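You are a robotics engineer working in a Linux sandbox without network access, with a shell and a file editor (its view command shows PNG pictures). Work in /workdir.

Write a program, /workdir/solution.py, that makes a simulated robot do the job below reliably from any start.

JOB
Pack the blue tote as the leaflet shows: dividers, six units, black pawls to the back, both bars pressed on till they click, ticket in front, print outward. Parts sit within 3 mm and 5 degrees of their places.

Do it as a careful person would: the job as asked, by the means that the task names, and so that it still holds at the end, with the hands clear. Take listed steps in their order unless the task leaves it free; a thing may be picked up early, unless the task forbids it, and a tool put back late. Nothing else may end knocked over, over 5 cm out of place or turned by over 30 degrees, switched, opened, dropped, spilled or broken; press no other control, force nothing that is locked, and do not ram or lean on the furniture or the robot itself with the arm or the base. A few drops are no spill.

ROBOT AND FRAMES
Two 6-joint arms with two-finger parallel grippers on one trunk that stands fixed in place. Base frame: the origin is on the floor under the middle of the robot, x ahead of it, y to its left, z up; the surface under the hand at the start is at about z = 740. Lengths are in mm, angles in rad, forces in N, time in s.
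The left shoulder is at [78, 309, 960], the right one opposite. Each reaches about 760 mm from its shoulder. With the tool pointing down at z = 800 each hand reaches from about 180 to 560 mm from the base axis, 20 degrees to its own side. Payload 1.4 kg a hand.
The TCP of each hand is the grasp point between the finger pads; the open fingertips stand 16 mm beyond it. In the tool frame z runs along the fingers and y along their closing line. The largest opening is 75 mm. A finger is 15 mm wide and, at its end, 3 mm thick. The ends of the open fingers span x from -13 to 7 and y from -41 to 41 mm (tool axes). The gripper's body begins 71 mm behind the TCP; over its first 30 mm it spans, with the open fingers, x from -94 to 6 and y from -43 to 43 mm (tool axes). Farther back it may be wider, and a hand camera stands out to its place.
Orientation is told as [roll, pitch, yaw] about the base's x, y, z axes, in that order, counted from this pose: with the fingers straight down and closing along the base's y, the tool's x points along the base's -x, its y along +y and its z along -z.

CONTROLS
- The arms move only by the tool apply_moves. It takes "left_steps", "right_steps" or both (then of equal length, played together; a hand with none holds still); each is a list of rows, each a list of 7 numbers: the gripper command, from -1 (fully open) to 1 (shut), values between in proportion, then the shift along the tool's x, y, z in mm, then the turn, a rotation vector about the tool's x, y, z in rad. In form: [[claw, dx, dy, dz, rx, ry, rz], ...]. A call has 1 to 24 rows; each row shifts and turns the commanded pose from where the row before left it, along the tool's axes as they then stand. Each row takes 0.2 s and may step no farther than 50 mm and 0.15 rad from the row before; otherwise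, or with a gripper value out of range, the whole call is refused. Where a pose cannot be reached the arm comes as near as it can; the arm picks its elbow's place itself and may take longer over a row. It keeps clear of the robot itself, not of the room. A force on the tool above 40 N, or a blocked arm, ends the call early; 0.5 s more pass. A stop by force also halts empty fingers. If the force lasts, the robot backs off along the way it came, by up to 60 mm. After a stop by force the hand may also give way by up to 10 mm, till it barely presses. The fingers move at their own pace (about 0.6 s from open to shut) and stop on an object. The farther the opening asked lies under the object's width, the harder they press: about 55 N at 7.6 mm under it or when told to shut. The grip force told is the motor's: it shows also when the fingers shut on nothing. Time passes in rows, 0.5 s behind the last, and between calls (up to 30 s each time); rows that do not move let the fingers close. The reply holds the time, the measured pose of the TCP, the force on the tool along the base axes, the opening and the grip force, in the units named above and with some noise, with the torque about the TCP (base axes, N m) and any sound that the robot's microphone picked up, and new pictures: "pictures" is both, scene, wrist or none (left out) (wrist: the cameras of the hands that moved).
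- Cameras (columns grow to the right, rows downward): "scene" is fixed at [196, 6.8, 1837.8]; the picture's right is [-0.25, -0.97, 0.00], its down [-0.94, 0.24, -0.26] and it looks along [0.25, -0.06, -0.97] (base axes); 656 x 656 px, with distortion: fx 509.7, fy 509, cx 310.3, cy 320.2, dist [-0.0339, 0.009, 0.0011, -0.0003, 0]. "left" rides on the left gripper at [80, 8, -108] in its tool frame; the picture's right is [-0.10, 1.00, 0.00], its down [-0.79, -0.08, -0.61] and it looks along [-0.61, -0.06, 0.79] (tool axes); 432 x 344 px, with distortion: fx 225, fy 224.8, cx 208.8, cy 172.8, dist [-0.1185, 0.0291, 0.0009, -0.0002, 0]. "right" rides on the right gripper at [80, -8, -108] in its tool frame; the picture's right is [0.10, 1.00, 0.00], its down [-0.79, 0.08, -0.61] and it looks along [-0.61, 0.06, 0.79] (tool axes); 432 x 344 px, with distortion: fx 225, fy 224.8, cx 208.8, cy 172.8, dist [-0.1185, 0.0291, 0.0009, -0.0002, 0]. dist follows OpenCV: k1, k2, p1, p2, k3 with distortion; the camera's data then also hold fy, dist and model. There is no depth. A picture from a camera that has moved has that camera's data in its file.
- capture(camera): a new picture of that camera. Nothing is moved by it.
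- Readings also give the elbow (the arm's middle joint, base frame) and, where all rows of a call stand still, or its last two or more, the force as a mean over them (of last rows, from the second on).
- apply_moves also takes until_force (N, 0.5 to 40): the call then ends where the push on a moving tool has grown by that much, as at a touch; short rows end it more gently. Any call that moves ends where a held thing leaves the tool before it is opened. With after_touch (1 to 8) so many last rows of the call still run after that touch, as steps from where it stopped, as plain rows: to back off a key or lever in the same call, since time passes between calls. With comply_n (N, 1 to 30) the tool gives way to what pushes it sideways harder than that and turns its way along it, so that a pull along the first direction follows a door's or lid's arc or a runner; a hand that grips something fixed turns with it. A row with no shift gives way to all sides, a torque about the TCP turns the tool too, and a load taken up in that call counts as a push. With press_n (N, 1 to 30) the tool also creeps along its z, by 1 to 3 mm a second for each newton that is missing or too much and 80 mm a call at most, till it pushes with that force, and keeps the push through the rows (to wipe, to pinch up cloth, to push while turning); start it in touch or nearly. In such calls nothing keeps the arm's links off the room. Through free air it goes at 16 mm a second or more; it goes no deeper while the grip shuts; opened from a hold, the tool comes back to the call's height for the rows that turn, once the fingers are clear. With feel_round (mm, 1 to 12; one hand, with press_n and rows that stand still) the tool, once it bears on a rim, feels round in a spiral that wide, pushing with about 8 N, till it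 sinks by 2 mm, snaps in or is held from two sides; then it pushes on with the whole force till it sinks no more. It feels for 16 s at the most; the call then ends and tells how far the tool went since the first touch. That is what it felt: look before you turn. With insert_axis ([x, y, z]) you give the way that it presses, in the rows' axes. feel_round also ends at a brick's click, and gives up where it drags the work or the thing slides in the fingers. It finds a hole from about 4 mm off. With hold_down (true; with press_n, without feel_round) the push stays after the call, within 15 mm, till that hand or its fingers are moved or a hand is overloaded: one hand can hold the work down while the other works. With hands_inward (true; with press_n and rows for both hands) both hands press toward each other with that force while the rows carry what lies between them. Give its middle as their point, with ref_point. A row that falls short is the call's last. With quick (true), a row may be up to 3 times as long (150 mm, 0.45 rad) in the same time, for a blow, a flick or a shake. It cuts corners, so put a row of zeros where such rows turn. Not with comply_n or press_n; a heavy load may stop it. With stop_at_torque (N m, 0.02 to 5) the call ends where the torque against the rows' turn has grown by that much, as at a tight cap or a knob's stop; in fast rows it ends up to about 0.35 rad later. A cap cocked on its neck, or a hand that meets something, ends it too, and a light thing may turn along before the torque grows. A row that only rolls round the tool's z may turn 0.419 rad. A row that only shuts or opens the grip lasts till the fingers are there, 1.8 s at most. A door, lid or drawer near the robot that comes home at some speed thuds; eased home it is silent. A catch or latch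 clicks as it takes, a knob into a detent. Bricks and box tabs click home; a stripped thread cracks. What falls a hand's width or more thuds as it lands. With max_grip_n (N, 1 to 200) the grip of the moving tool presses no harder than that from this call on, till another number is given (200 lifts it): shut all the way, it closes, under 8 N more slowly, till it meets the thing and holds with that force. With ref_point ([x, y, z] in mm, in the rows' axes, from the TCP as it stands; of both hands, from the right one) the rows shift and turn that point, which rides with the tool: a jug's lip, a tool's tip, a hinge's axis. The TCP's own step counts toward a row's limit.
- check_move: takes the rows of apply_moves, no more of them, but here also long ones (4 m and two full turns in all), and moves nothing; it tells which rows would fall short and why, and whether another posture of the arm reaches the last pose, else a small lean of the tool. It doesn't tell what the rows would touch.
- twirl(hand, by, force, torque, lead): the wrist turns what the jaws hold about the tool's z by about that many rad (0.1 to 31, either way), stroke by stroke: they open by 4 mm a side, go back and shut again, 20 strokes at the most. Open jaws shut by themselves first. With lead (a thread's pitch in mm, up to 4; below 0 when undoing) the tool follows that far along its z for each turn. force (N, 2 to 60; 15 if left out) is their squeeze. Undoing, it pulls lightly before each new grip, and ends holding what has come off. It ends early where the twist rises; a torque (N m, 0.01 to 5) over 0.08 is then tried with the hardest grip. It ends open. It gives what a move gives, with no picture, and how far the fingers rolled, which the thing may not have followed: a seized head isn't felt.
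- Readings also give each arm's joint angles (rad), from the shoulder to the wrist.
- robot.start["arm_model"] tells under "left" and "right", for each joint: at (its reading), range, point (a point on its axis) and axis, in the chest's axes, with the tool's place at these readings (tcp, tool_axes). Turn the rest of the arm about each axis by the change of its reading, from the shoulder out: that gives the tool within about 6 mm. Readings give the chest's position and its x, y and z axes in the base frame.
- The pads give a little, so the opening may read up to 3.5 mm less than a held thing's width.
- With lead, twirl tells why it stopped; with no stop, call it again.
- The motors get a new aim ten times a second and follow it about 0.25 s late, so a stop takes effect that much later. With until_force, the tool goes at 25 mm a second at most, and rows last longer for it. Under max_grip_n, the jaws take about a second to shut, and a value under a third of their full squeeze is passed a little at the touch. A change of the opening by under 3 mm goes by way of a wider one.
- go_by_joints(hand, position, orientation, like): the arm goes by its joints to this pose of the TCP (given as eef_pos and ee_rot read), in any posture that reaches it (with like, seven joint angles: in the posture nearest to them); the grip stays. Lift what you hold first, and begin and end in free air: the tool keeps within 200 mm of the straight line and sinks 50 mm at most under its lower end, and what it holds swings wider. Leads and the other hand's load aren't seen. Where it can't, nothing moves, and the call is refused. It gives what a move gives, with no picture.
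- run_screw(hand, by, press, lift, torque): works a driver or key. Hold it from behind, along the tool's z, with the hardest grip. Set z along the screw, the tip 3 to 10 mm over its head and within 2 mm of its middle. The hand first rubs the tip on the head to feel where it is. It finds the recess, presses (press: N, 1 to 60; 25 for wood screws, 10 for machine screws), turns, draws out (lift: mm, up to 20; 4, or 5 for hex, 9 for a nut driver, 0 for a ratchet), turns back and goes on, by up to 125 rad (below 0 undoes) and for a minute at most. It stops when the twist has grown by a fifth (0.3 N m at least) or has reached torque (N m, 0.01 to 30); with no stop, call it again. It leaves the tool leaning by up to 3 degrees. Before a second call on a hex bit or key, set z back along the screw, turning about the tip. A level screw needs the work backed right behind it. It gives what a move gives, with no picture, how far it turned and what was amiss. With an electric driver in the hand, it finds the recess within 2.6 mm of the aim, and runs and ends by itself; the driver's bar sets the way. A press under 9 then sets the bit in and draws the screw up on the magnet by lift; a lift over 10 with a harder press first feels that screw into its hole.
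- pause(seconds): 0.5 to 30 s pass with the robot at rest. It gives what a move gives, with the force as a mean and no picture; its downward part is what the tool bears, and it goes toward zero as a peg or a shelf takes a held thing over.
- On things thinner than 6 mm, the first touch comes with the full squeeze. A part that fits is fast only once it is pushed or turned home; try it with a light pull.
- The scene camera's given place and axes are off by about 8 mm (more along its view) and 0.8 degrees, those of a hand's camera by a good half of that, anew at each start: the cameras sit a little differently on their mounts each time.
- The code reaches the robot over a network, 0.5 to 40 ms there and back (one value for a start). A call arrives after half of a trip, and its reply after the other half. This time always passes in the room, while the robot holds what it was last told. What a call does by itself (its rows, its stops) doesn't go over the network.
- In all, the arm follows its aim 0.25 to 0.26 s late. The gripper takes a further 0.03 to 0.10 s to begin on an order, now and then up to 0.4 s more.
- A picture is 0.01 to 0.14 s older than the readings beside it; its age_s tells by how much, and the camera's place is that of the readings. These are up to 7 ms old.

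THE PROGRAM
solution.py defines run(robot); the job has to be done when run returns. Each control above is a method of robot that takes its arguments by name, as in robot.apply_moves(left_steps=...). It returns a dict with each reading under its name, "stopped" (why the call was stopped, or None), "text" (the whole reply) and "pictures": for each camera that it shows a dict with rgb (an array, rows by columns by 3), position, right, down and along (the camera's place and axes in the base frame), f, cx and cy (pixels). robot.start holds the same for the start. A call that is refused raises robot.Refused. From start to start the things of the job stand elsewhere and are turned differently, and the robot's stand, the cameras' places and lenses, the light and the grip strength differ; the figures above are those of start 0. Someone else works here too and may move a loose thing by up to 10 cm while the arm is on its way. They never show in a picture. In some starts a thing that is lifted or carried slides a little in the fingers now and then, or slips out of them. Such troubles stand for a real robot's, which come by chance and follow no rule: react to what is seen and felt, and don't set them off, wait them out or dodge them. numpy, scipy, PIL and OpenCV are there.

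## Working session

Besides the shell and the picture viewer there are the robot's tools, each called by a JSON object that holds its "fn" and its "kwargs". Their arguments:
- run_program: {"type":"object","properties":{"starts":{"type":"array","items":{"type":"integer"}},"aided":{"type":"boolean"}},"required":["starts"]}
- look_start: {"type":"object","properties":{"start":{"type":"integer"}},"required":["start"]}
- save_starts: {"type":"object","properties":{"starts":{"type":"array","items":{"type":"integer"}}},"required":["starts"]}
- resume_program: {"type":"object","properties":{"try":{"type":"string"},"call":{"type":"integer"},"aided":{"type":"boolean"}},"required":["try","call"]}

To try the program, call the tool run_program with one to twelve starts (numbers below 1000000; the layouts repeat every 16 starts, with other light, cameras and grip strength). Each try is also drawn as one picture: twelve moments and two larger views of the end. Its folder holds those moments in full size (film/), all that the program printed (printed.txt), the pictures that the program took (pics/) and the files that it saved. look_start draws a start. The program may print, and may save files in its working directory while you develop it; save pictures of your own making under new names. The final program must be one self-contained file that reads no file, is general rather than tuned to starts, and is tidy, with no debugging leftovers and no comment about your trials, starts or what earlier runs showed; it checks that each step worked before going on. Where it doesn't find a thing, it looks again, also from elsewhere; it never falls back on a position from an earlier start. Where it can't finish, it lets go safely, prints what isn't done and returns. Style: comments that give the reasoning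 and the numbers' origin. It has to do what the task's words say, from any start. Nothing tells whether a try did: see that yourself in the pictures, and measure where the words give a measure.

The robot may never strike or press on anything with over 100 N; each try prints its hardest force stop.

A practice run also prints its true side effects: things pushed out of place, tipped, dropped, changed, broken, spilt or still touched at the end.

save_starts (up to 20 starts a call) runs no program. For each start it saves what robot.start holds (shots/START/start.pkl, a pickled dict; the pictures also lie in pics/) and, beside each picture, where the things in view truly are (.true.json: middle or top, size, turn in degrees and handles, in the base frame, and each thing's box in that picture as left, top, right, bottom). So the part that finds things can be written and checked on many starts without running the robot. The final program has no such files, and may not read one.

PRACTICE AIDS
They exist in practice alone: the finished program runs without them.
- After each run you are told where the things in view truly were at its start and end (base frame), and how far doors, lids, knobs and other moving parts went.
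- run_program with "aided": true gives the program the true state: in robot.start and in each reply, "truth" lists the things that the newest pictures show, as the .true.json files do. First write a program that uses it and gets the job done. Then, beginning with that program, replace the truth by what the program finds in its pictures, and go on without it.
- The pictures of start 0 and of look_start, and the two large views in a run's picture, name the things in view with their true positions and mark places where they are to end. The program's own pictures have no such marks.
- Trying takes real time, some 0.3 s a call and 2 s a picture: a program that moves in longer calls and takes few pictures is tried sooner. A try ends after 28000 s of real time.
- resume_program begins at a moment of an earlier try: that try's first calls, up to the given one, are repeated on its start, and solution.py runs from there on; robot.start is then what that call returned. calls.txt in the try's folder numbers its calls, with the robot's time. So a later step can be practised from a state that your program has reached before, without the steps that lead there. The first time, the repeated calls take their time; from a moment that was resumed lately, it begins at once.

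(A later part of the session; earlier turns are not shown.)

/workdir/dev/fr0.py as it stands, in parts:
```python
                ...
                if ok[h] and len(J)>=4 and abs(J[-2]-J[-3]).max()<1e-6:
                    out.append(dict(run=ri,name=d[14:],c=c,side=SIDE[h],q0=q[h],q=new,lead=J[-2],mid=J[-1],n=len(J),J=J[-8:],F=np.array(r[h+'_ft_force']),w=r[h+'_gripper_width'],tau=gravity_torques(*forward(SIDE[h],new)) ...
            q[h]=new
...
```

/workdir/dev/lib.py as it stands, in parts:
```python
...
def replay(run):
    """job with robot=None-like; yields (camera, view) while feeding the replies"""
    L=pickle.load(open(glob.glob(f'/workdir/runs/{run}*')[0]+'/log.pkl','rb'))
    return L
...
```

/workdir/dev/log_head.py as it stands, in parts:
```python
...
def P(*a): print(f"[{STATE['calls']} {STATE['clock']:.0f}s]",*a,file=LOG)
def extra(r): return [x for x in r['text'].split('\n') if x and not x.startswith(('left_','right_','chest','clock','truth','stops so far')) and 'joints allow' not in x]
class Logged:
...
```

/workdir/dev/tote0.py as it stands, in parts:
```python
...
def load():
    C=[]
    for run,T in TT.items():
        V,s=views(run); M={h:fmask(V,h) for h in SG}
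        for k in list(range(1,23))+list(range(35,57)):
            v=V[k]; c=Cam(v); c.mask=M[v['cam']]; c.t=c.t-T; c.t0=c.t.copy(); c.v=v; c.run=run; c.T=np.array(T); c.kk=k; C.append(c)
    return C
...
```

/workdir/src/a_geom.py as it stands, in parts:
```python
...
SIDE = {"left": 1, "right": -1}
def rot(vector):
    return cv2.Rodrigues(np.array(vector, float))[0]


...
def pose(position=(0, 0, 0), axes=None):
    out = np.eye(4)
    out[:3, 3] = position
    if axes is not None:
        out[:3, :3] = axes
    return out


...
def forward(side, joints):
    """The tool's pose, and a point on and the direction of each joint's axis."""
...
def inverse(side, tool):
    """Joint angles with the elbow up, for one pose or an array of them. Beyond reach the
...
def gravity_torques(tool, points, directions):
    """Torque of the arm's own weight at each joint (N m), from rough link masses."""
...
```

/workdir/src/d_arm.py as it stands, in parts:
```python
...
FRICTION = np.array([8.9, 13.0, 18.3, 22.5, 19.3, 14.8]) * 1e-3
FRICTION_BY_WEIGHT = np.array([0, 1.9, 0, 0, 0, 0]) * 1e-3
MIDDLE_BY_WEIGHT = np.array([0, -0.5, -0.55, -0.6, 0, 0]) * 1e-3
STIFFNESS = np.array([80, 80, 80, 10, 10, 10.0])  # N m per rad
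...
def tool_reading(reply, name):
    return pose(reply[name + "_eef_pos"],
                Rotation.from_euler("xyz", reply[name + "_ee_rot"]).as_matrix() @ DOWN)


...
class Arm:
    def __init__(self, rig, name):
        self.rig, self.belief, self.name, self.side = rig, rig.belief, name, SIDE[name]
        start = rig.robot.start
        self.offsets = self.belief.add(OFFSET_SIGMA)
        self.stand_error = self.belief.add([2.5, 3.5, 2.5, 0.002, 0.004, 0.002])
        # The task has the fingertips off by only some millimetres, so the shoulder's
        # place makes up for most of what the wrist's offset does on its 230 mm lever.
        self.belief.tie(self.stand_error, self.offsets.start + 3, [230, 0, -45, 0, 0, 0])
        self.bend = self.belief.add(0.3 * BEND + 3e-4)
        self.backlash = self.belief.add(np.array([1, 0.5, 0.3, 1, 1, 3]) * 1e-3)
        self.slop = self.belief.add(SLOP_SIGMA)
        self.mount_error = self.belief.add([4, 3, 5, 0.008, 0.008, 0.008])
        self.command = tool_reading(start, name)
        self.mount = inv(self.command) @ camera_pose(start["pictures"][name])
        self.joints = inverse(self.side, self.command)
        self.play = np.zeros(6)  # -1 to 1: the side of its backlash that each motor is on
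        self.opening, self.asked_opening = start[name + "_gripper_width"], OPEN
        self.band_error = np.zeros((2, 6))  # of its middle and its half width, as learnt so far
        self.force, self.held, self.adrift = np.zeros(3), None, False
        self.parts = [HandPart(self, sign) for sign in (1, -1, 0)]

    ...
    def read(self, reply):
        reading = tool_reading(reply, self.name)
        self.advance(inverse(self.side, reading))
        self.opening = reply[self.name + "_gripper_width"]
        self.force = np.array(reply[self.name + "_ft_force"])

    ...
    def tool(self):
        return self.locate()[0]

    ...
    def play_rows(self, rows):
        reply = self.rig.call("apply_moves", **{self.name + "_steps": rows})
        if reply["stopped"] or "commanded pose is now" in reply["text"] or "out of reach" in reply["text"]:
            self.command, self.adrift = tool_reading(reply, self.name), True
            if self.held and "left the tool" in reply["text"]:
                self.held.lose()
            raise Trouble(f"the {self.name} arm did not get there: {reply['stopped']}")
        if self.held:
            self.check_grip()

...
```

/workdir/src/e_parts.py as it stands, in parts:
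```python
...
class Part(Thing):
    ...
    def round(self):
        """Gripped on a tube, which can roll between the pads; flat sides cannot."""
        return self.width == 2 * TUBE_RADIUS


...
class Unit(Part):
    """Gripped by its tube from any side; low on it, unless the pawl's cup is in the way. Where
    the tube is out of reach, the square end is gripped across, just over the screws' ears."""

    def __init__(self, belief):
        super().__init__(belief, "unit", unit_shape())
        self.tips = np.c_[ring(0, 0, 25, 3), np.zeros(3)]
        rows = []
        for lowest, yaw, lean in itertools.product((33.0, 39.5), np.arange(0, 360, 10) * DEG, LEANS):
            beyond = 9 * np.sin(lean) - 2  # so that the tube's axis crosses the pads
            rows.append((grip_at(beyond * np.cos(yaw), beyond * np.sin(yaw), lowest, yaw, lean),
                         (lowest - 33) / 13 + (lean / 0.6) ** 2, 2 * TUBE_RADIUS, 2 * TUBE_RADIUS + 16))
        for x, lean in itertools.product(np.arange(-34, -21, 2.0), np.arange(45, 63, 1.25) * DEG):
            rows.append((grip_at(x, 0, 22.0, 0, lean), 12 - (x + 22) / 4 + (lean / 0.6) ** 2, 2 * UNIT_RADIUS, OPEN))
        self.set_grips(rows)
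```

View /workdir/v/a.png

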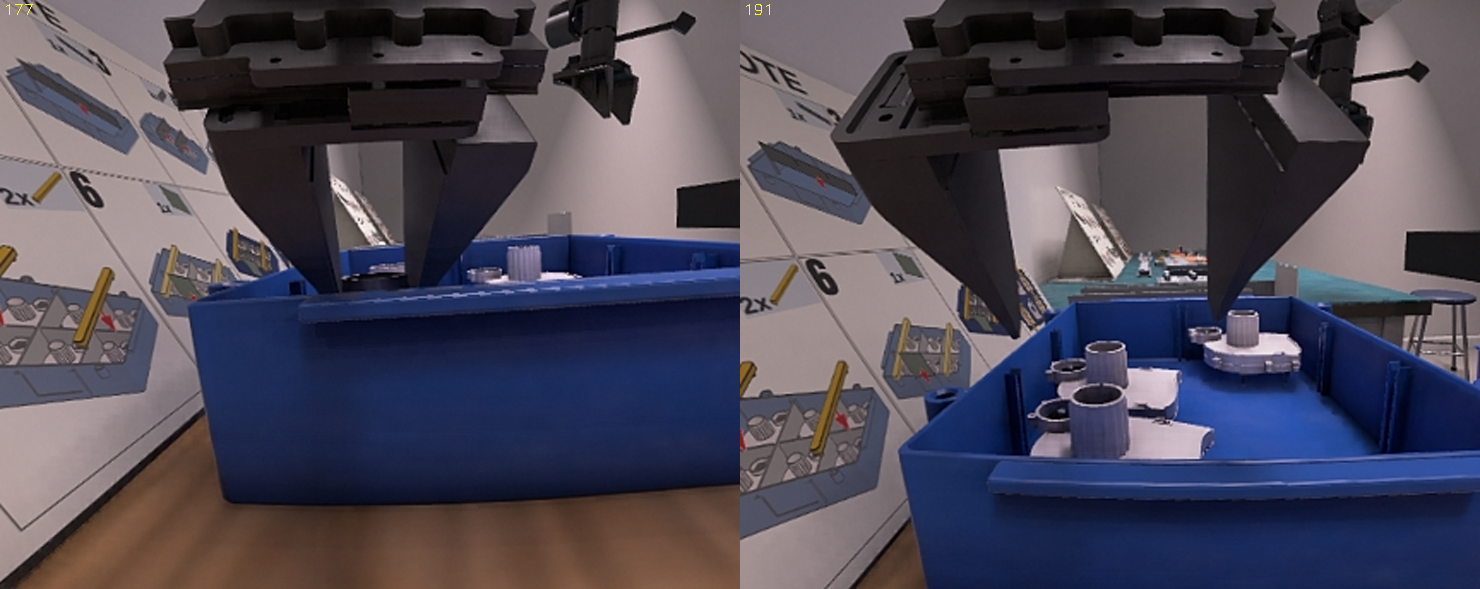

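```bash
cd /workdir/dev; cat > cmd.py <<'E'
from lib import *
import sys
run,name,a,b=sys.argv[1],sys.argv[2],int(sys.argv[3]),int(sys.argv[4])
L=[x for x in replay(run) if x[0]!='note']; s=SIDE[name]; C=tool_reading(L[0][2],name)
np.set_printoptions(precision=0,suppress=True,linewidth=190)
for c,(n,k,r) in enumerate(L):
    if n=='apply_moves' and name+'_steps' in k:
        cs=[]
        for row in k[name+'_steps']: C=C@pose(row[1:4],rot(row[4:])); cs.append(inverse(s,C))
        q=inverse(s,tool_reading(r,name)); qq=np.delete(r[name+'_joint angles'],2)
        if a<=c<=b: print(c,'q',q*1e3,'q-read',(q-qq)*1e3,'lead',(cs[max(-2,-len(cs))]-q)*1e3,'final',(cs[-1]-q)*1e3,np.array(r[name+'_ft_force']),'tau',gravity_torques(*forward(s,q))[1:4])
E
python cmd.py 020_start9 left 160 192
```

```text
160 q [ 282.  683. 1643. 1117. 2281. 1992.] q-read [-1. -1.  1.  0. -0. -1.] lead [  2.  20.  20. -24.  24.  12.] final [ 2. -9.  3. -2.  3. -3.] [0. 0. 0.] tau [ 9.  4. -0.]
162 q [ 280.  737. 1675. 1012. 2285. 1982.] q-read [ 1. -1.  1. -0.  0.  1.] lead [  0.  19.  26. -28.  21. -15.] final [  0. -10.   8.  -6.  -0.   0.] [-1.  0. -1.] tau [ 9.  4. -0.]
163 q [ 280.  753. 1674. 1011. 2285. 1981.] q-read [ 1.  1. -0. -1.  0. -0.] lead [-1. 21.  3.  1.  1.  1.] final [-1. -9.  3.  1.  1.  1.] [-2.  1. -1.] tau [ 9.  4. -0.]
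164 q [ 280.  752. 1675. 1010. 2286. 1980.] q-read [ 1.  0.  1. -2.  1. -1.] lead [-0. -8.  2.  2.  1.  1.] final [-0. -8.  2.  2.  1.  1.] [ 0. -0. -0.] tau [ 9.  4. -0.]
165 q [ 280.  616. 1568. 1261. 2284. 1982.] q-read [-1. -0.  1. -1. -1. -1.] lead [ -2. -43. -13.  18.   3.  -3.] final [ -2. -15.   4.  -5.   3.  -3.] [-0.  0. -1.] tau [ 9.  4. -0.]
168 q [ 285.  742. 1195. 1133. 1637.  603.] q-read [-1. -0. -1. -1. -0. -1.] lead [  9.   1.  19. -13.  20.  71.] final [  9.  17. -11. -23. -30. -36.] [-5.  2. -2.] tau [11.  5.  0.]
169 q [  293.  1015.   706.   976.   879. -1032.] q-read [ 0. -3.  4. -3.  1.  1.] lead [  8. -12.  29. -13. -30. -16.] final [  8.  13.   3. -20. -30. -16.] [-8.  2. -2.] tau [13.  6.  1.]
170 q [  290.  1178.   548.   944.   873. -1037.] q-read [-0.  3. -7.  7. -1. -2.] lead [ 11.  -2.  11. -28. -23. -11.] final [  1. -39.  29.  -6.  -2.   4.] [ 1. -1. -1.] tau [13.  6.  1.]
172 q [  300.  1205.   503.   974.   893. -1047.] q-read [ 0. -1.  4. -3. -1. -0.] lead [  8.  -4.  27.  -8.  16. -20.] final [ -2. -40.  44. -30.  -5.  -5.] [ 1. -0. -1.] tau [13.  6.  1.]
173 q [  298.  1190.   636.   859.   889. -1051.] q-read [-0. -2.  2. -1.  1.  1.] lead [-11. -69.  33. -36. -24. -15.] final [ -1. -33.  16. -14.  -3.   0.] [ 8. -2.  0.] tau [13.  6.  1.]
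174 q [  296.  1178.   672.   826.   889. -1052.] q-read [-1.  0. -0. -1.  1. -0.] lead [-10. -55.  19. -26. -24.   1.] final [  0. -18.   2.  -4.  -3.   1.] [-4.  1. -2.] tau [13.  6.  1.]
175 q [  295.  1202.   698.   783.   887. -1055.] q-read [ 0.  1. -2.  3. -1. -3.] lead [  0.   6.  43. -47. -23.   3.] final [  0. -30.  26. -25.  -2.   3.] [ 6. -2. -0.] tau [13.  6.  1.]
176 q [  296.  1206.   747.   715.   889. -1052.] q-read [-1. -0.  0. -1.  1.  0.] lead [ -1. -59.  31. -39.  -5.  16.] final [ -1. -22.  14. -17.  -5.   1.] [ 2. -1. -1.] tau [13.  6.  1.]
178 q [  296.  1203.   737.   712.   888. -1052.] q-read [ 1. -0. -0. -0.  0. -1.] lead [ -1. -23.  31. -43. -27.  18.] final [ -1. -23.  31. -21.  -6.   3.] [-2. -0. -0.] tau [13.  6.  1.]
179 q [  296.  1192.   710.   747.   885. -1049.] q-read [-1. -2.  5. -3.  0.  2.] lead [-11.  -3.  25.  -8. -26.  16.] final [ -1.  -3.  25. -30.  -5.   1.] [-6.  1. -0.] tau [13.  6.  1.]
180 q [  296.  1190.   667.   763.   879. -1051.] q-read [ 1.  1. -3.  4.  1.  0.] lead [-11. -13.  41. -50. -21.   1.] final [ -1. -13.  41. -29.   0.   1.] [-5.  1. -0.] tau [13.  6.  1.]
181 q [  294.  1180.   619.   798.   878. -1053.] q-read [ 1.  2. -2.  4.  0. -2.] lead [-10.  -4.  46. -10.  -2.   1.] final [ -0.  -4.  46. -31.  -2.   1.] [-9.  2. -0.] tau [13.  6.  1.]
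182 q [  295.  1168.   596.   819.   880. -1050.] q-read [-0. -1.  4. -3. -0.  2.] lead [ -2.  -2.  20.   3.  -4. -21.] final [ -2.  -2.  20. -18.  -4.  -6.] [-5.  1. -0.] tau [13.  6.  1.]
183 q [  296.  1162.   591.   824.   878. -1051.] q-read [-1. -2.  6. -3. -2.  1.] lead [ -2.  -8.   3.  14.  -1. -21.] final [-2. -8.  3. -8. -1. -6.] [-7.  1. -1.] tau [13.  6.  1.]
184 q [  296.  1161.   561.   838.   880. -1053.] q-read [ 1.  2. -1.  2.  0. -1.] lead [-12. -13.  28.   3.  -4. -22.] final [ -2. -13.  28. -19.  -4.  -6.] [-4.  1. -1.] tau [13.  6.  1.]
185 q [  297.  1306.   559.   824.   878. -1050.] q-read [-0. -3.  6. -3. -0.  1.] lead [-1. 11.  0.  8.  0. -7.] final [-1. 17.  0.  8.  0. -7.] [-9.  1.  0.] tau [14.  6.  1.]
186 q [  298.  1324.   521.   851.   870. -1051.] q-read [-0. -1.  3. -1.  1.  0.] lead [ -2.  11.  38. -18.   8.  -6.] final [ -2. -26.  38. -18.   8.  -6.] [0. 0. 0.] tau [14.  6.  1.]
187 q [  298.  1301.   503.   840.   870. -1049.] q-read [ 0. -3.  6. -5.  1.  2.] lead [-1.  8. 15.  5. -2. -5.] final [-1.  8. 15.  5. -2. -5.] [-5.  1. -1.] tau [14.  6.  1.]
188 q [  299.  1300.   505.   839.   870. -1049.] q-read [ 1. -4.  6. -6.  1.  2.] lead [-2.  9. 13.  6. -2. -6.] final [-2.  9. 13.  6. -2. -6.] [-4.  1. -0.] tau [14.  6.  1.]
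189 q [  298.  1247.   375.  1029.   870. -1054.] q-read [ 1. -3.  5. -2.  1.  0.] lead [  0. -38. -60.  -0.  -2.   1.] final [  0.  16. -78.  -4.  -2.   1.] [-9.  2. -1.] tau [13.  6.  1.]
190 q [  298.  1229.   466.   984.   869. -1053.] q-read [-0. -1.  5. -2.  0.  1.] lead [   0.   34. -169.   41.   -1.    1.] final [   0.   34. -169.   41.   -1.    1.] [-27.   7.  -6.] tau [13.  6.  1.]
192 q [ 581.  961.  855. 1083. 1808.  625.] q-read [-0. -1.  2. -1.  2. -0.] lead [  6. -90.   7. -75.  47. -10.] final [ 10. -93.  11. -75.  58.  10.] [ 5. -4.  0.] tau [12.  5.  0.]
```

```bash
cd /workdir/dev; cat > cmd2.py <<'E'
from lib import *
import sys
run,name,a,b=sys.argv[1],sys.argv[2],int(sys.argv[3]),int(sys.argv[4])
L=[x for x in replay(run) if x[0]!='note']; s=SIDE[name]; C=tool_reading(L[0][2],name)
np.set_printoptions(precision=0,suppress=True,linewidth=190)
for c,(n,k,r) in enumerate(L):
    if n=='apply_moves' and name+'_steps' in k:
        cs=[]
        for row in k[name+'_steps']: C=C@pose(row[1:4],rot(row[4:])); cs.append(inverse(s,C))
        q=np.delete(r[name+'_joint angles'],2); tool,P_,D=forward(s,q); J=np.c_[np.cross(D,tool[:3,3]-P_)*1e-3,D]
        tau=-J@np.r_[r[name+'_ft_force'],r[name+'_moment']]; lead=tau/STIFFNESS
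        txt=[x for x in r['text'].split('\n') if x and not x.startswith(('left_','right_','chest','clock','truth','stops so far'))]
        if a<=c<=b: print(c,len(cs),'elb',round(q[2],2),round(min(x[2] for x in cs),2),'final',(cs[-1]-q)*1e3,'byF',lead*1e3,'off',(forward(s,q+lead)[0]-C)[:3,3].round(1).tolist(),[t[:90] for t in txt])
E
python cmd2.py 020_start9 left 60 192 | cut -c1-230
```

```text
60 4 elb 0.95 0.95 final [  1. -10.  -1.  -7.  -0.   1.] byF [  7.  -3.  -2.  -5. -16.   4.] off [-5.1, -3.5, -4.4] ["left joints allow a turn about the tool's z of: [2.094, -2.094]"]
61 4 elb 0.95 0.95 final [  2. -10.  -3.  -5.   0.   1.] byF [  2. -10. -11. -57.  -5.   4.] off [8.2, -10.2, 9.6] ["left joints allow a turn about the tool's z of: [2.094, -2.094]"]
62 4 elb 0.94 0.95 final [  2. -10.  11.  -6.   0.   1.] byF [ 1. -0.  4. 34. -1.  5.] off [-5.8, 5.7, -7.6] ["left joints allow a turn about the tool's z of: [2.094, -2.094]"]
63 4 elb 0.94 0.94 final [  3. -10.  -3.   1.   2.   0.] byF [  7.  -6.  -6. -32. -14.   4.] off [1.5, -9.0, 2.9] ["left joints allow a turn about the tool's z of: [2.094, -2.094]"]
64 7 elb 0.94 0.94 final [ 3. -4. -0. -5.  2.  0.] byF [ -1.   3.  -1. -21.   5.  -4.] off [4.3, 0.4, -1.8] ["left joints allow a turn about the tool's z of: [2.094, -2.094]"]
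65 1 elb 0.94 0.94 final [  3. -10.  -2.  -5.   2.   0.] byF [ -4. -16. -14. -57.  11.  -5.] off [14.8, -6.1, 14.4] ["left joints allow a turn about the tool's z of: [2.094, -2.094]"]
66 1 elb 0.94 0.94 final [  3. -10.   0.  -5.   2.   0.] byF [  0.  -2.  -4. -28.   0.   3.] off [4.4, -2.5, -0.6] ["left joints allow a turn about the tool's z of: [2.094, -2.094]"]
67 9 elb 0.8 0.8 final [  1. -17.  19. -13.   1.  -1.] byF [ 2.  8. 14. 93. -2.  4.] off [-18.1, 17.1, -23.8] ["left joints allow a turn about the tool's z of: [2.094, -2.094]"]
68 1 elb 0.8 0.82 final [  1. -17.  19. -13.   1.  -1.] byF [ -6.   5.  14. 112.  19.  -9.] off [-14.9, 26.2, -23.8] ["left joints allow a turn about the tool's z of: [2.094, -2.094]"]
70 1 elb 0.8 0.82 final [  1. -17.  17. -13.   1.  -1.] byF [ -3.  11.  19. 126.   9.   0.] off [-21.8, 27.3, -30.7] ["left joints allow a turn about the tool's z of: [2.094, -2.094]"]
71 24 elb 1.66 0.8 final [ -8. -37.  21.  19. -20.  22.] byF [ -1.   3.  17. 114.  -1. -16.] off [-26.3, 6.0, -15.2] ["left joints allow a turn about the tool's z of: [4.014, -0.175]"]
72 6 elb 1.69 1.69 final [  0. -11.   4.  -3.   0.   3.] byF [ -6.  -1.  -2. -17.  17.   4.] off [5.9, 4.2, -2.8] ["left joints allow a turn about the tool's z of: [4.014, -0.175]"]
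74 1 elb 1.69 1.69 final [  0. -11.   4.  -3.   2.   3.] byF [-5. -1. -1. -1. 13.  2.] off [1.3, 3.6, -3.0] ["left joints allow a turn about the tool's z of: [4.014, -0.175]"]
75 7 elb 1.77 1.74 final [ 2. -3.  1. -4.  0. -0.] byF [  1.  -1.  -5. -26.  -5.   3.] off [7.2, -2.0, 1.5] ["left joints allow a turn about the tool's z of: [4.014, -0.175]"]
77 8 elb 1.81 1.81 final [ 3. -8.  7. -7. -0. -0.] byF [  1.  -4.  -4. -12.  -7.   1.] off [4.6, -1.3, 1.3] ["left joints allow a turn about the tool's z of: [4.014, -0.175]"]
78 6 elb 1.81 1.81 final [ 0. -7.  3. -2.  2. -1.] byF [ -0.  -4.  -5. -19.  -3.   3.] off [6.4, -2.0, 1.0] ["left joints allow a turn about the tool's z of: [4.014, -0.175]"]
79 1 elb 1.81 1.81 final [ 0. -7.  3. -2.  2. -1.] byF [-2. -3. -3. -9.  6. -1.] off [3.7, 0.7, -0.3] ["left joints allow a turn about the tool's z of: [4.014, -0.175]"]
80 11 elb 1.68 1.67 final [ -1. -16.   7.  -6.  -1.  -1.] byF [  3.  -2.   2.  26. -14.  -1.] off [-8.4, -2.2, -4.3] ["left joints allow a turn about the tool's z of: [4.014, -0.175]"]
81 24 elb 1.39 1.38 final [  9.  20. -12.  13. -16. -32.] byF [   3.   -7.  -20. -126.  -13.   -1.] off [37.0, -11.1, 10.1] ["left joints allow a turn about the tool's z of: [2.094, -2.094]"]
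82 11 elb 1.34 1.33 final [ -2. -12.   7.  -7.   0.  -5.] byF [ 2. -1.  4. 34. -7.  1.] off [-10.2, 0.6, -2.0] ["left joints allow a turn about the tool's z of: [1.745, -2.443]"]
84 8 elb 1.39 1.38 final [-2. -9.  4. -1.  2. -1.] byF [-6.  1.  3. 22. 15. -3.] off [-4.6, 5.9, -3.0] ["left joints allow a turn about the tool's z of: [1.745, -2.443]"]
85 8 elb 1.44 1.43 final [-0. -5. -0.  5.  2. -1.] byF [ -3.  -4.  -9. -48.   9.  -2.] off [15.2, -3.1, 0.5] ["left joints allow a turn about the tool's z of: [1.745, -2.443]"]
86 8 elb 1.47 1.47 final [ 2. -7.  1. -1.  1. -0.] byF [  2.  -1.  -3. -21.  -6.  -1.] off [5.0, -3.2, -1.8] ["left joints allow a turn about the tool's z of: [1.745, -2.443]"]
87 5 elb 1.48 1.48 final [ 1. -3. -3.  1.  1. -0.] byF [ -1.  -7. -12. -60.   9.  -5.] off [18.6, -4.1, 2.8] ["left joints allow a turn about the tool's z of: [1.745, -2.443]"]
88 6 elb 1.5 1.5 final [ -0. -12.   8.  -5.   1.  -2.] byF [-3. -6. -1. 16.  9.  3.] off [-1.9, 2.9, 0.2] ["left joints allow a turn about the tool's z of: [1.745, -2.443]"]
90 4 elb 1.5 1.5 final [  0. -11.   7.  -4.   2.  -1.] byF [  3.   2.   5.  29. -10.   3.] off [-9.7, 0.4, -3.4] ["left joints allow a turn about the tool's z of: [1.745, -2.443]"]
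91 4 elb 1.5 1.5 final [ 1. -9.  3. -2.  1. -1.] byF [ -3.  -5.  -7. -26.  12.  -7.] off [9.4, 0.5, -0.0] ["left joints allow a turn about the tool's z of: [1.745, -2.443]"]
92 7 elb 1.5 1.5 final [ 0.  2.  1. -0.  0.  0.] byF [ -4.   8.   2. -17.  12.  -7.] off [4.2, 3.0, -2.7] ["left joints allow a turn about the tool's z of: [1.745, -2.443]"]
93 1 elb 1.5 1.5 final [ 1. -6.  3. -3.  1. -1.] byF [  2.  -2.  -3. -16.  -3.  -2.] off [4.2, -2.3, -0.6] ["left joints allow a turn about the tool's z of: [1.745, -2.443]"]
94 1 elb 1.5 1.5 final [ 1. -6.  3. -1.  1. -1.] byF [ 1. -0.  2. 18. -4.  1.] off [-5.0, 1.0, -1.3] ["left joints allow a turn about the tool's z of: [1.745, -2.443]"]
95 9 elb 1.41 1.4 final [  3. -17.   9.  -4.  -0.  -2.] byF [ 1.  0.  4. 29.  1.  0.] off [-7.8, 3.8, -4.6] ["left joints allow a turn about the tool's z of: [1.745, -2.443]"]
96 1 elb 1.41 1.42 final [  1. -17.   9.  -6.  -0.  -2.] byF [ 1. -3. -0. 11. -1.  2.] off [-3.0, 0.6, -3.2] ["left joints allow a turn about the tool's z of: [1.745, -2.443]"]
99 22 elb 1.75 1.41 final [-6. -3. -1.  2. -3. -6.] byF [  2.  -3.  -3.   3. -11.   4.] off [3.0, -2.3, 0.5] ["left joints allow a turn about the tool's z of: [2.094, -2.094]"]
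155 1 elb 1.74 1.75 final [-6. -5.  5. -0. -2. -6.] byF [-0. -1. -2. -6.  1. -0.] off [3.1, 1.7, 0.9] ["left joints allow a turn about the tool's z of: [2.094, -2.094]"]
156 24 elb 1.59 1.57 final [  5.  22. -17. -15.  27.  29.] byF [   6.   -6.  -19. -113.    2.   28.] off [23.8, -9.8, 5.8] ["left joints allow a turn about the tool's z of: [4.014, -0.175]"]
157 8 elb 1.57 1.56 final [ -1. -13.  12.   4.   5.  -0.] byF [-3. -2.  3. 34.  9. -3.] off [-4.6, 2.4, -0.1] ["left joints allow a turn about the tool's z of: [4.189, 0.0]"]
159 1 elb 1.57 1.58 final [  1. -11.  10.   4.   5.   2.] byF [ 0. -3. -2.  4.  2. -1.] off [2.4, -1.0, -0.7] ["left joints allow a turn about the tool's z of: [4.189, 0.0]"]
160 7 elb 1.64 1.62 final [  1. -10.   4.  -2.   3.  -4.] byF [  2.   0.   0.   2. -10.  -2.] off [-1.8, -2.1, -3.6] ["left joints allow a turn about the tool's z of: [4.189, 0.0]"]
162 8 elb 1.67 1.67 final [  1. -11.   9.  -6.   0.   1.] byF [ 1. -4. -4. -7.  9. -0.] off [4.0, 0.5, 0.4] ["left joints allow a turn about the tool's z of: [4.189, 0.0]"]
163 6 elb 1.67 1.68 final [ 0. -8.  3.  0.  1.  1.] byF [  4.  -7. -10. -37.   6.   6.] off [12.8, -4.4, 0.6] ["left joints allow a turn about the tool's z of: [4.189, 0.0]"]
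164 1 elb 1.67 1.68 final [ 0. -8.  3.  0.  1.  1.] byF [-1. -2. -0.  8.  5. -4.] off [-1.4, 1.5, -0.9] ["left joints allow a turn about the tool's z of: [4.189, 0.0]"]
165 11 elb 1.57 1.55 final [ -3. -15.   5.  -5.   2.  -4.] byF [ 2. -4. -3. -2.  7.  0.] off [1.1, -1.1, -1.5] ["left joints allow a turn about the tool's z of: [4.189, 0.0]"]
168 24 elb 1.2 1.18 final [  8.  17. -11. -24. -30. -37.] byF [   0.  -15.  -25. -139.  -11.   11.] off [35.3, -5.2, 17.1] ["left joints allow a turn about the tool's z of: [2.618, -1.396]"]
169 24 elb 0.7 0.71 final [  8.  10.   7. -23. -29. -15.] byF [ -10.  -21.  -30. -204.   12.  -39.] off [50.5, 2.6, 47.4] ["left joints allow a turn about the tool's z of: [0.873, -0.349]"]
170 6 elb 0.56 0.56 final [  0. -36.  21.   1.  -4.   2.] byF [-4. -9. -3. 10. -3.  4.] off [1.6, 2.5, -8.6] ["left joints allow a turn about the tool's z of: [0.873, -0.175]"]
172 5 elb 0.5 0.53 final [ -2. -42.  49. -33.  -5.  -5.] byF [  2.  -7.  -3.   7. -12.   3.] off [-3.6, -2.5, -5.5] ["left joints allow a turn about the tool's z of: [0.873, 0.0]"]
173 8 elb 0.63 0.58 final [ -1. -34.  18. -16.  -1.   1.] byF [ 13.  14.  22. 160. -30.  29.] off [-49.7, 2.4, -37.1] ["left joints allow a turn about the tool's z of: [0.873, -0.175]"]
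174 5 elb 0.67 0.67 final [ -1. -18.   2.  -5.  -3.   1.] byF [ -3. -17. -17. -89.  -0. -11.] off [21.3, -4.3, 14.1] ["left joints allow a turn about the tool's z of: [0.873, -0.175]"]
175 7 elb 0.7 0.71 final [  1. -29.  23. -22.  -3.   1.] byF [  6.   6.  15. 117. -25.  21.] off [-35.3, 3.5, -25.0] ["left joints allow a turn about the tool's z of: [0.873, -0.349]"]
176 6 elb 0.75 0.75 final [ -2. -22.  14. -18.  -3.   1.] byF [ 1. -0.  5. 45. -9.  9.] off [-15.4, 1.7, -14.2] ["left joints allow a turn about the tool's z of: [0.873, -0.349]"]
178 4 elb 0.74 0.77 final [  0. -23.  30. -21.  -5.   2.] byF [ -8.  -7.  -7. -39.  11. -13.] off [13.7, 3.6, 4.2] ["left joints allow a turn about the tool's z of: [0.873, -0.349]"]
179 4 elb 0.7 0.73 final [ -2.  -6.  29. -33.  -5.   2.] byF [ -12.  -11.  -18. -125.   35.  -23.] off [35.4, 2.4, 27.5] ["left joints allow a turn about the tool's z of: [0.873, -0.349]"]
180 4 elb 0.67 0.71 final [ -0. -12.  38. -25.   1.   1.] byF [  -8.   -9.  -15. -109.   27.  -18.] off [31.7, 0.2, 25.1] ["left joints allow a turn about the tool's z of: [0.873, -0.175]"]
181 4 elb 0.62 0.66 final [  1.  -2.  44. -28.  -2.  -0.] byF [ -11.  -15.  -25. -193.   39.  -36.] off [51.9, -0.7, 52.0] ["left joints allow a turn about the tool's z of: [0.873, -0.175]"]
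182 4 elb 0.59 0.62 final [ -2.  -3.  25. -21.  -4.  -4.] byF [  -9.   -6.  -13. -108.   24.  -20.] off [28.1, 1.0, 24.2] ["left joints allow a turn about the tool's z of: [0.873, -0.175]"]
183 4 elb 0.58 0.59 final [ -2. -11.   9. -11.  -2.  -6.] byF [ -17.  -15.  -20. -141.   41.  -29.] off [37.5, 5.6, 27.7] ["left joints allow a turn about the tool's z of: [0.873, -0.175]"]
184 4 elb 0.56 0.59 final [ -1. -12.  27. -16.  -4.  -7.] byF [ -5. -10. -13. -96.  12. -22.] off [24.3, -1.8, 22.1] ["left joints allow a turn about the tool's z of: [0.873, -0.175]"]
185 24 elb 0.55 0.56 final [-2. 14.  6.  6. -0. -6.] byF [ -22.  -13.  -21. -169.   63.  -33.] off [55.3, 7.9, 39.6] ["left joints allow a turn about the tool's z of: [0.873, 0.0]"]
186 5 elb 0.52 0.56 final [ -3. -27.  41. -19.   9.  -6.] byF [ 1.  2.  2. 11. -0.  3.] off [-4.4, -2.7, -6.2] ["left joints allow a turn about the tool's z of: [0.873, 0.0]"]
187 1 elb 0.5 0.52 final [-1.  5. 21.  0. -1. -4.] byF [ -10.  -14.  -16. -113.   25.  -24.] off [37.0, -0.9, 35.0] ["left joints allow a turn about the tool's z of: [0.873, 0.0]"]
188 1 elb 0.5 0.52 final [-1.  5. 19.  0. -1. -4.] byF [ -7.  -7. -10. -75.  23. -12.] off [26.2, 0.2, 23.1] ["left joints allow a turn about the tool's z of: [0.873, 0.0]"]
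189 10 elb 0.37 0.29 final [  1.  13. -73.  -7.  -1.   1.] byF [ -11.  -16.  -23. -203.   32.  -40.] off [39.0, 2.0, 21.6] ["left joints allow a turn about the tool's z of: [0.873, 0.0]"]
190 1 elb 0.46 0.3 final [  -0.   33. -164.   38.   -1.    1.] byF [ -35.  -72.  -85. -625.   80. -116.] off [111.7, 7.4, 144.2] ["left joints allow a turn about the tool's z of: [0.873, 0.0]"]
192 24 elb 0.85 0.5 final [  9. -95.  13. -76.  60.   9.] byF [ -3.   9.  20. 155.  11. -12.] off [-55.9, 35.1, -57.3] ["left joints allow a turn about the tool's z of: [2.793, -1.396]"]
```

```bash
cd /workdir/dev; cat > an0.py <<'E'
from lib import *
out=[]
for d in sorted(glob.glob('/workdir/runs/017_*')+glob.glob('/workdir/runs/020_*')):
    L=[x for x in replay(os.path.basename(d)) if x[0]!='note']
    for name,s in SIDE.items():
        C=tool_reading(L[0][2],name); q0=inverse(s,C); t0=0
        for c,(n,k,r) in enumerate(L):
            if n=='capture' or n=='start': continue
            if n!='apply_moves' or 'out of reach' in r['text']: break
            cs=[C]
            for row in k.get(name+'_steps',[]): C=C@pose(row[1:4],rot(row[4:])); cs.append(C)
            q=inverse(s,tool_reading(r,name))
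            out.append(dict(run=d[-11:],name=name,c=c,q0=q0,q=q,cs=inverse(s,np.array(cs)),F=r[name+'_ft_force'],dt=r['clock']-t0,w=r[name+'_gripper_width'])); q0=q; t0=r['clock']
pickle.dump(out,open('an.pkl','wb'))
E
python an0.py; cat > an1.py <<'E'
from lib import *
O=pickle.load(open('an.pkl','rb')); np.set_printoptions(precision=0,suppress=True,linewidth=190)
import collections; cnt=collections.Counter(); tot=collections.Counter(); ex=[]
for o in O:
    if len(o['cs'])<2: continue
    b=min(int(o['q'][2]*10),12); tot[b]+=1
    lo,hi=np.minimum(o['cs'].min(0),o['q0']),np.maximum(o['cs'].max(0),o['q0'])
    over=np.maximum(lo-o['q'],o['q']-hi)
    if over[1:4].max()>0.008: cnt[b]+=1; ex.append((o,over))
print({b:(cnt[b],tot[b]) for b in sorted(tot)})
for o,over in ex[:25]: print(o['run'],o['name'],o['c'],len(o['cs'])-1,round(o['q'][2],2),round(o['q'][4],2),'dq',(o['q']-o['q0'])[1:4]*1e3,'prev',(o['cs'][0]-o['q0'])[1:4]*1e3,'lead',(o['cs'][max(1,len(o['cs'])-2)]-o['q0'])[1:4]*1e3,'fin',(o['cs'][-1]-o['q0'])[1:4]*1e3,round(o['dt']-.2*len(o['cs'])-.3,1))
E
python an1.py
```

```text
{3: (1, 2), 4: (1, 2), 5: (13, 46), 6: (14, 141), 7: (33, 385), 8: (40, 811), 9: (40, 832), 10: (7, 520), 11: (3, 372), 12: (9, 2365)}
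017_start16 right 51 4 0.73 1.14 dq [ -1. -15.   5.] prev [-21.  22. -19.] lead [-9. -3. 17.] fin [-9. -3. -1.] 0.2
017_start16 right 52 4 0.72 1.14 dq [ -0. -12.  27.] prev [-8. 12. -5.] lead [-9. -3. 26.] fin [-9. -3.  8.] 0.0
017_start16 right 56 10 0.68 1.14 dq [ 49. -17.  -1.] prev [-8.  2. -8.] lead [69. -3. -5.] fin [34. -3. -5.] 0.1
017_start16 right 72 1 0.72 1.14 dq [  2. -23.   3.] prev [-14.  -0.  -6.] lead [-14.  -0.  -6.] fin [-14.  -0.  -6.] 0.4
017_start17 right 420 7 1.08 1.66 dq [ -15. -132.  152.] prev [-9. 12. -6.] lead [ -73. -120.  158.] fin [-42. -98. 133.] 0.0
017_start18 left 5 24 1.11 1.68 dq [ 666. -644.  -51.] prev [ 2. -8. 10.] lead [ 691. -666.  -31.] fin [ 699. -674.  -31.] 6.2
017_start18 left 167 5 0.9 1.48 dq [-0. 34. -8.] prev [  7. -10.   6.] lead [-33.  15. -17.] fin [-3. -3.  4.] 1.1
017_start18 left 197 8 0.83 1.33 dq [ -11.  123. -111.] prev [ -0. -23.   5.] lead [ -41.  100. -113.] fin [-10.  81. -89.] -0.0
017_start18 left 199 5 0.91 1.33 dq [  1.  14. -26.] prev [  3. -27.  12.] lead [ 39. -10. -34.] fin [  8. -10. -10.] -0.0
017_start18 left 200 6 0.96 1.33 dq [ 17.  48. -59.] prev [  7. -25.  15.] lead [ 52.  39. -67.] fin [ 19.  21. -45.] 0.1
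017_start18 left 254 8 0.83 1.66 dq [  -7.  113. -108.] prev [ -1. -19.   3.] lead [ -42.   96. -112.] fin [ -8.  82. -91.] 0.1
017_start18 left 258 5 0.92 1.65 dq [-4. 12.  4.] prev [-11.  -3.   7.] lead [-43.   0.   5.] fin [-10.   0.   5.] 0.1
017_start18 left 363 5 0.9 1.46 dq [-5.  8. -4.] prev [ -7. -11.  21.] lead [-47.  -4.  16.] fin [-17.  -4.  16.] 0.2
017_start18 left 364 1 0.92 1.46 dq [-8. 17. -9.] prev [-12. -12.  20.] lead [-12. -12.  20.] fin [-12. -12.  20.] 0.2
017_start18 left 367 19 1.17 1.58 dq [-55. 150. -51.] prev [-46.  11. -11.] lead [-85. 134. -51.] fin [-54. 118. -27.] 0.2
017_start18 left 369 5 1.19 1.59 dq [-8. 21. -1.] prev [  1. -32.  24.] lead [-42.   9.   9.] fin [-9. -4.  9.] 0.4
017_start18 left 370 8 1.24 1.59 dq [ 14.  46. -80.] prev [ -1. -26.  10.] lead [ 53.  35. -85.] fin [ 20.  23. -63.] 0.1
017_start18 left 421 4 1.07 1.54 dq [ -1.  10. -24.] prev [  4. -20.   8.] lead [ -2.  -8. -26.] fin [-2. -8. -4.] 0.0
017_start18 left 423 4 1.08 1.54 dq [-4. 10. -6.] prev [ -5. -10.  13.] lead [-2. -8. 36.] fin [-2. -8. 15.] -0.0
017_start18 left 483 24 1.96 1.98 dq [-410.  476.   51.] prev [  6. -18.  11.] lead [-413.  463.   38.] fin [-420.  471.   38.] 0.4
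017_start19 left 226 5 0.61 1.71 dq [ -4.  13. -31.] prev [  5. -27.   0.] lead [ 45. -15. -36.] fin [  8. -15. -15.] -0.0
017_start19 left 227 7 0.66 1.71 dq [ 21.  50. -41.] prev [ 12. -28.  16.] lead [ 67.  34. -52.] fin [ 29.   9. -33.] 0.1
017_start19 left 232 4 0.67 1.71 dq [-4.  9. -5.] prev [  7. -17.   7.] lead [  6. -11.  25.] fin [  6. -11.   7.] 0.2
017_start19 left 623 11 2.21 0.65 dq [ 12. -11.   7.] prev [  6.   2. -40.] lead [ 90.   1. -30.] fin [ 53.   1. -30.] 0.1
017_start19 right 51 4 0.73 1.11 dq [ 2. 14.  7.] prev [ -7. -11.  10.] lead [-13.   1.  32.] fin [-13.   1.  12.] 0.9
```

```bash
cd /workdir/dev; cat > an2.py <<'E'
from lib import *
from scipy.optimize import least_squares
O=pickle.load(open('an.pkl','rb')); np.set_printoptions(precision=1,suppress=True,linewidth=190)
G={}
for o in O:
    cs=o['cs']
    if len(cs)<5 or len(cs)==25 or abs(cs[-2]-cs[-3]).max()>1e-6 or abs(np.array(o['F']))[2]>3: continue
    s=SIDE[o['name']]; h=np.sign(cs[-2]-cs[-1])*(abs(cs[-2]-cs[-1])>.004); use=(h*(o['q']-o['q0'])>.006)
    if not use.any(): continue
    tool,P,D=forward(s,cs[-2]); w=gravity_torques(tool,P,D); J=np.c_[np.cross(D,tool[:3,3]-P),D].T
    e=cs[-2]-o['q']-MIDDLE_BY_WEIGHT*w-h*(FRICTION+FRICTION_BY_WEIGHT*abs(w))
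    A=np.eye(6); r=tool[:3,3]-(260,450*s,965); A[:3,3:]=np.cross(np.eye(3),r).T
    G.setdefault((o['run'],o['name']),[]).append((e,use,np.linalg.solve(J,A),h,o['q'][2],o['c']))
allr=[]
for k,v in G.items():
    e,use,B,h,el,c=map(np.array,zip(*v))
    def res(x,withD=1): return (e-withD*B@(x[:6]*[1,1,1,1e-3,1e-3,1e-3])-1e-3*(x[6:12]+h*x[12:]))*1e3
    def fit(withD): return least_squares(lambda x:np.r_[res(x,withD)[use]/4,x[:3]/5,x[3:6]/10,x[6:12]/4,x[12:]/3],np.zeros(18),loss='soft_l1').x
    x1,x0=fit(1),fit(0); m=use[:,2]&(el<.95); mad=lambda r:1.48*np.median(abs(r))
    print(k,len(e),'D',x1[:6],'mid',x1[6:12],'elbow res %.1f -> %.1f'%(mad(res(x0,0)[m,2]),mad(res(x1)[m,2])))
    allr+=list(zip(el[use[:,2]],res(x1)[use[:,2],2]))
allr=np.array(allr)
for lo in (.4,.6,.7,.8,.9,1,1.2,1.5): m=(allr[:,0]>lo)&(allr[:,0]<lo+.15); print(lo,m.sum(),np.median(allr[m,1]).round(1),(1.48*np.median(abs(allr[m,1]))).round(1))
E
python an2.py
```

```text
('017_start16', 'left') 88 D [-0.2  0.9 -0.1  2.9 -1.6 -0.7] mid [-0.  -0.2 -2.4 -2.5 -0.5  0.7] elbow res 12.4 -> 10.2
('017_start16', 'right') 212 D [-0.6  0.2 -0.2 -1.2 -1.4 -1.5] mid [-0.3 -1.4  0.5 -0.6 -0.9 -0.5] elbow res 13.2 -> 12.6
('017_start17', 'left') 104 D [ 0.2  0.7 -0.1  0.7 -0.6  0.4] mid [-0.1  1.1 -1.8 -1.1 -0.   0.3] elbow res 6.6 -> 4.3
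('017_start17', 'right') 105 D [-0.9 -0.1 -0.8  2.1 -0.1 -0.6] mid [-0.2 -2.5  3.4 -3.   0.8  0.4] elbow res 3.7 -> 3.9
('017_start18', 'left') 111 D [-0.2 -1.6  1.5 -0.8 -0.1 -0.2] mid [ 0.2  0.6 -2.   2.3  1.9 -1. ] elbow res 20.3 -> 17.2
('017_start18', 'right') 120 D [ 0.3 -0.5  0.2 -0.4  1.3 -0.4] mid [-0.1 -1.6  0.7 -1.2 -1.3  0.7] elbow res 32.5 -> 33.9
('017_start19', 'left') 157 D [ 0.1 -0.3  0.8  0.7 -4.1  3. ] mid [-0.4  2.2 -0.2 -3.6 -4.3 -3.1] elbow res 15.0 -> 14.9
('017_start19', 'right') 114 D [-0.7  0.8 -1.2  0.2 -0.3 -2.8] mid [-0.4  2.3 -7.5  3.6  0.4 -1.6] elbow res 11.4 -> 15.2
('017_start21', 'left') 90 D [-0.1 -0.1 -0.6  1.3 -0.7  1.8] mid [-0.3 -3.7  0.4  0.   0.1  0.1] elbow res 8.4 -> 9.7
('017_start21', 'right') 72 D [-0.   0.8  0.3  1.1 -0.5  0.7] mid [ 0.2 -1.   1.9 -2.3  1.6  0.4] elbow res 10.9 -> 7.9
('017_start22', 'left') 138 D [-1.5  0.5  1.6  3.6 -0.5  0.8] mid [-0.3  0.3  0.8 -3.3 -3.1  0.1] elbow res 14.7 -> 11.4
('017_start22', 'right') 116 D [ 0.6 -0.8  1.5 -1.8 -0.8  0.1] mid [-0.  -2.1  2.8 -5.3 -1.4  1.1] elbow res 6.1 -> 6.8
('017_start23', 'left') 121 D [-1.   0.5  0.8  0.8 -2.5  0.7] mid [-0.3 -0.8  1.9 -2.4 -0.7  0.3] elbow res 13.3 -> 9.7
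('017_start23', 'right') 121 D [ 0.4  0.7  1.1  4.8 -0.5 -1. ] mid [-0.   0.4 -1.  -4.1  2.  -1.2] elbow res 9.3 -> 7.3
('017_start24', 'left') 126 D [-0.7 -0.4 -0.2 -1.9 -1.4  0.2] mid [-0.   0.7  1.  -4.1  0.5 -0.8] elbow res 11.0 -> 8.9
('017_start24', 'right') 128 D [ 0.8 -0.3  0.3  1.3 -1.4  0.7] mid [ 0.2 -0.1 -0.3 -1.2  0.3  0.4] elbow res 8.8 -> 8.1
('017_start26', 'left') 122 D [-0.8 -0.1  0.9 -1.4 -0.6 -1.5] mid [ 0.2  0.4 -0.5 -2.4  0.   0.4] elbow res 12.8 -> 9.4
('017_start26', 'right') 120 D [ 0.4  0.1 -0.9  0.7 -0.5 -1.6] mid [-0.2 -0.9 -1.5 -1.7  0.6 -0.3] elbow res 7.5 -> 8.0
('017_start29', 'left') 122 D [ 1.7  0.9  0.8  1.9 -3.7 -2.1] mid [ 0.4 -2.8  2.3 -1.1 -2.5  1.6] elbow res 23.6 -> 10.8
('017_start29', 'right') 91 D [ 0.7 -0.5  0.5  0.7 -1.1  0.5] mid [ 0.1 -0.1 -0.5 -3.   0.7  0.2] elbow res 7.5 -> 7.7
('017_start30', 'left') 126 D [-0.5 -0.2  2.1  4.4  1.5  0.6] mid [-0.1 -0.8 -1.2 -0.7 -1.9  1.5] elbow res 19.4 -> 20.4
('017_start30', 'right') 249 D [-0.5 -0.3  0.8 -1.4 -4.2 -0.2] mid [-0.1 -2.3  6.6 -3.7 -1.   0.7] elbow res 7.3 -> 6.7
('017_start31', 'left') 100 D [ 1.6  0.6  0.5  0.6 -2.1 -1.4] mid [ 0.3  0.1  1.1 -1.1 -1.   0.9] elbow res 14.6 -> 10.8
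('017_start31', 'right') 94 D [ 0.4  0.4 -1.5  1.5 -2.3 -0.6] mid [-0.  -1.6 -2.3  0.5 -2.1  0.7] elbow res 9.5 -> 8.4
('020_start25', 'left') 104 D [ 0.2 -1.4 -0.2 -3.  -0.8 -1.4] mid [ 0.4  0.6  1.4 -3.1  2.9 -1. ] elbow res 12.2 -> 9.2
('020_start25', 'right') 21 D [ 1.5 -1.  -1.6 -1.4  1.4  4.1] mid [ 0.6 -4.9 -2.3  3.4  1.9  2.1] elbow res 7.7 -> 5.5
('/020_start9', 'left') 64 D [-0.5  0.6 -3.1 -0.7 -8.3 -2.2] mid [ 0.2 -1.1 -8.6 11.4  3.8  0.5] elbow res 18.0 -> 20.1
('/020_start9', 'right') 37 D [-0.   0.1  0.9  2.5 -2.8 -0.7] mid [-0.1  0.9  4.8 -6.1  2.2  0.1] elbow res 12.8 -> 13.0
0.4 9 2.3 13.8
0.6 152 2.5 11.0
0.7 359 -0.3 10.2
0.8 540 -1.1 9.2
0.9 442 -0.0 8.4
1 299 0.3 7.1
1.2 133 -0.6 5.8
1.5 158 0.5 5.0
```

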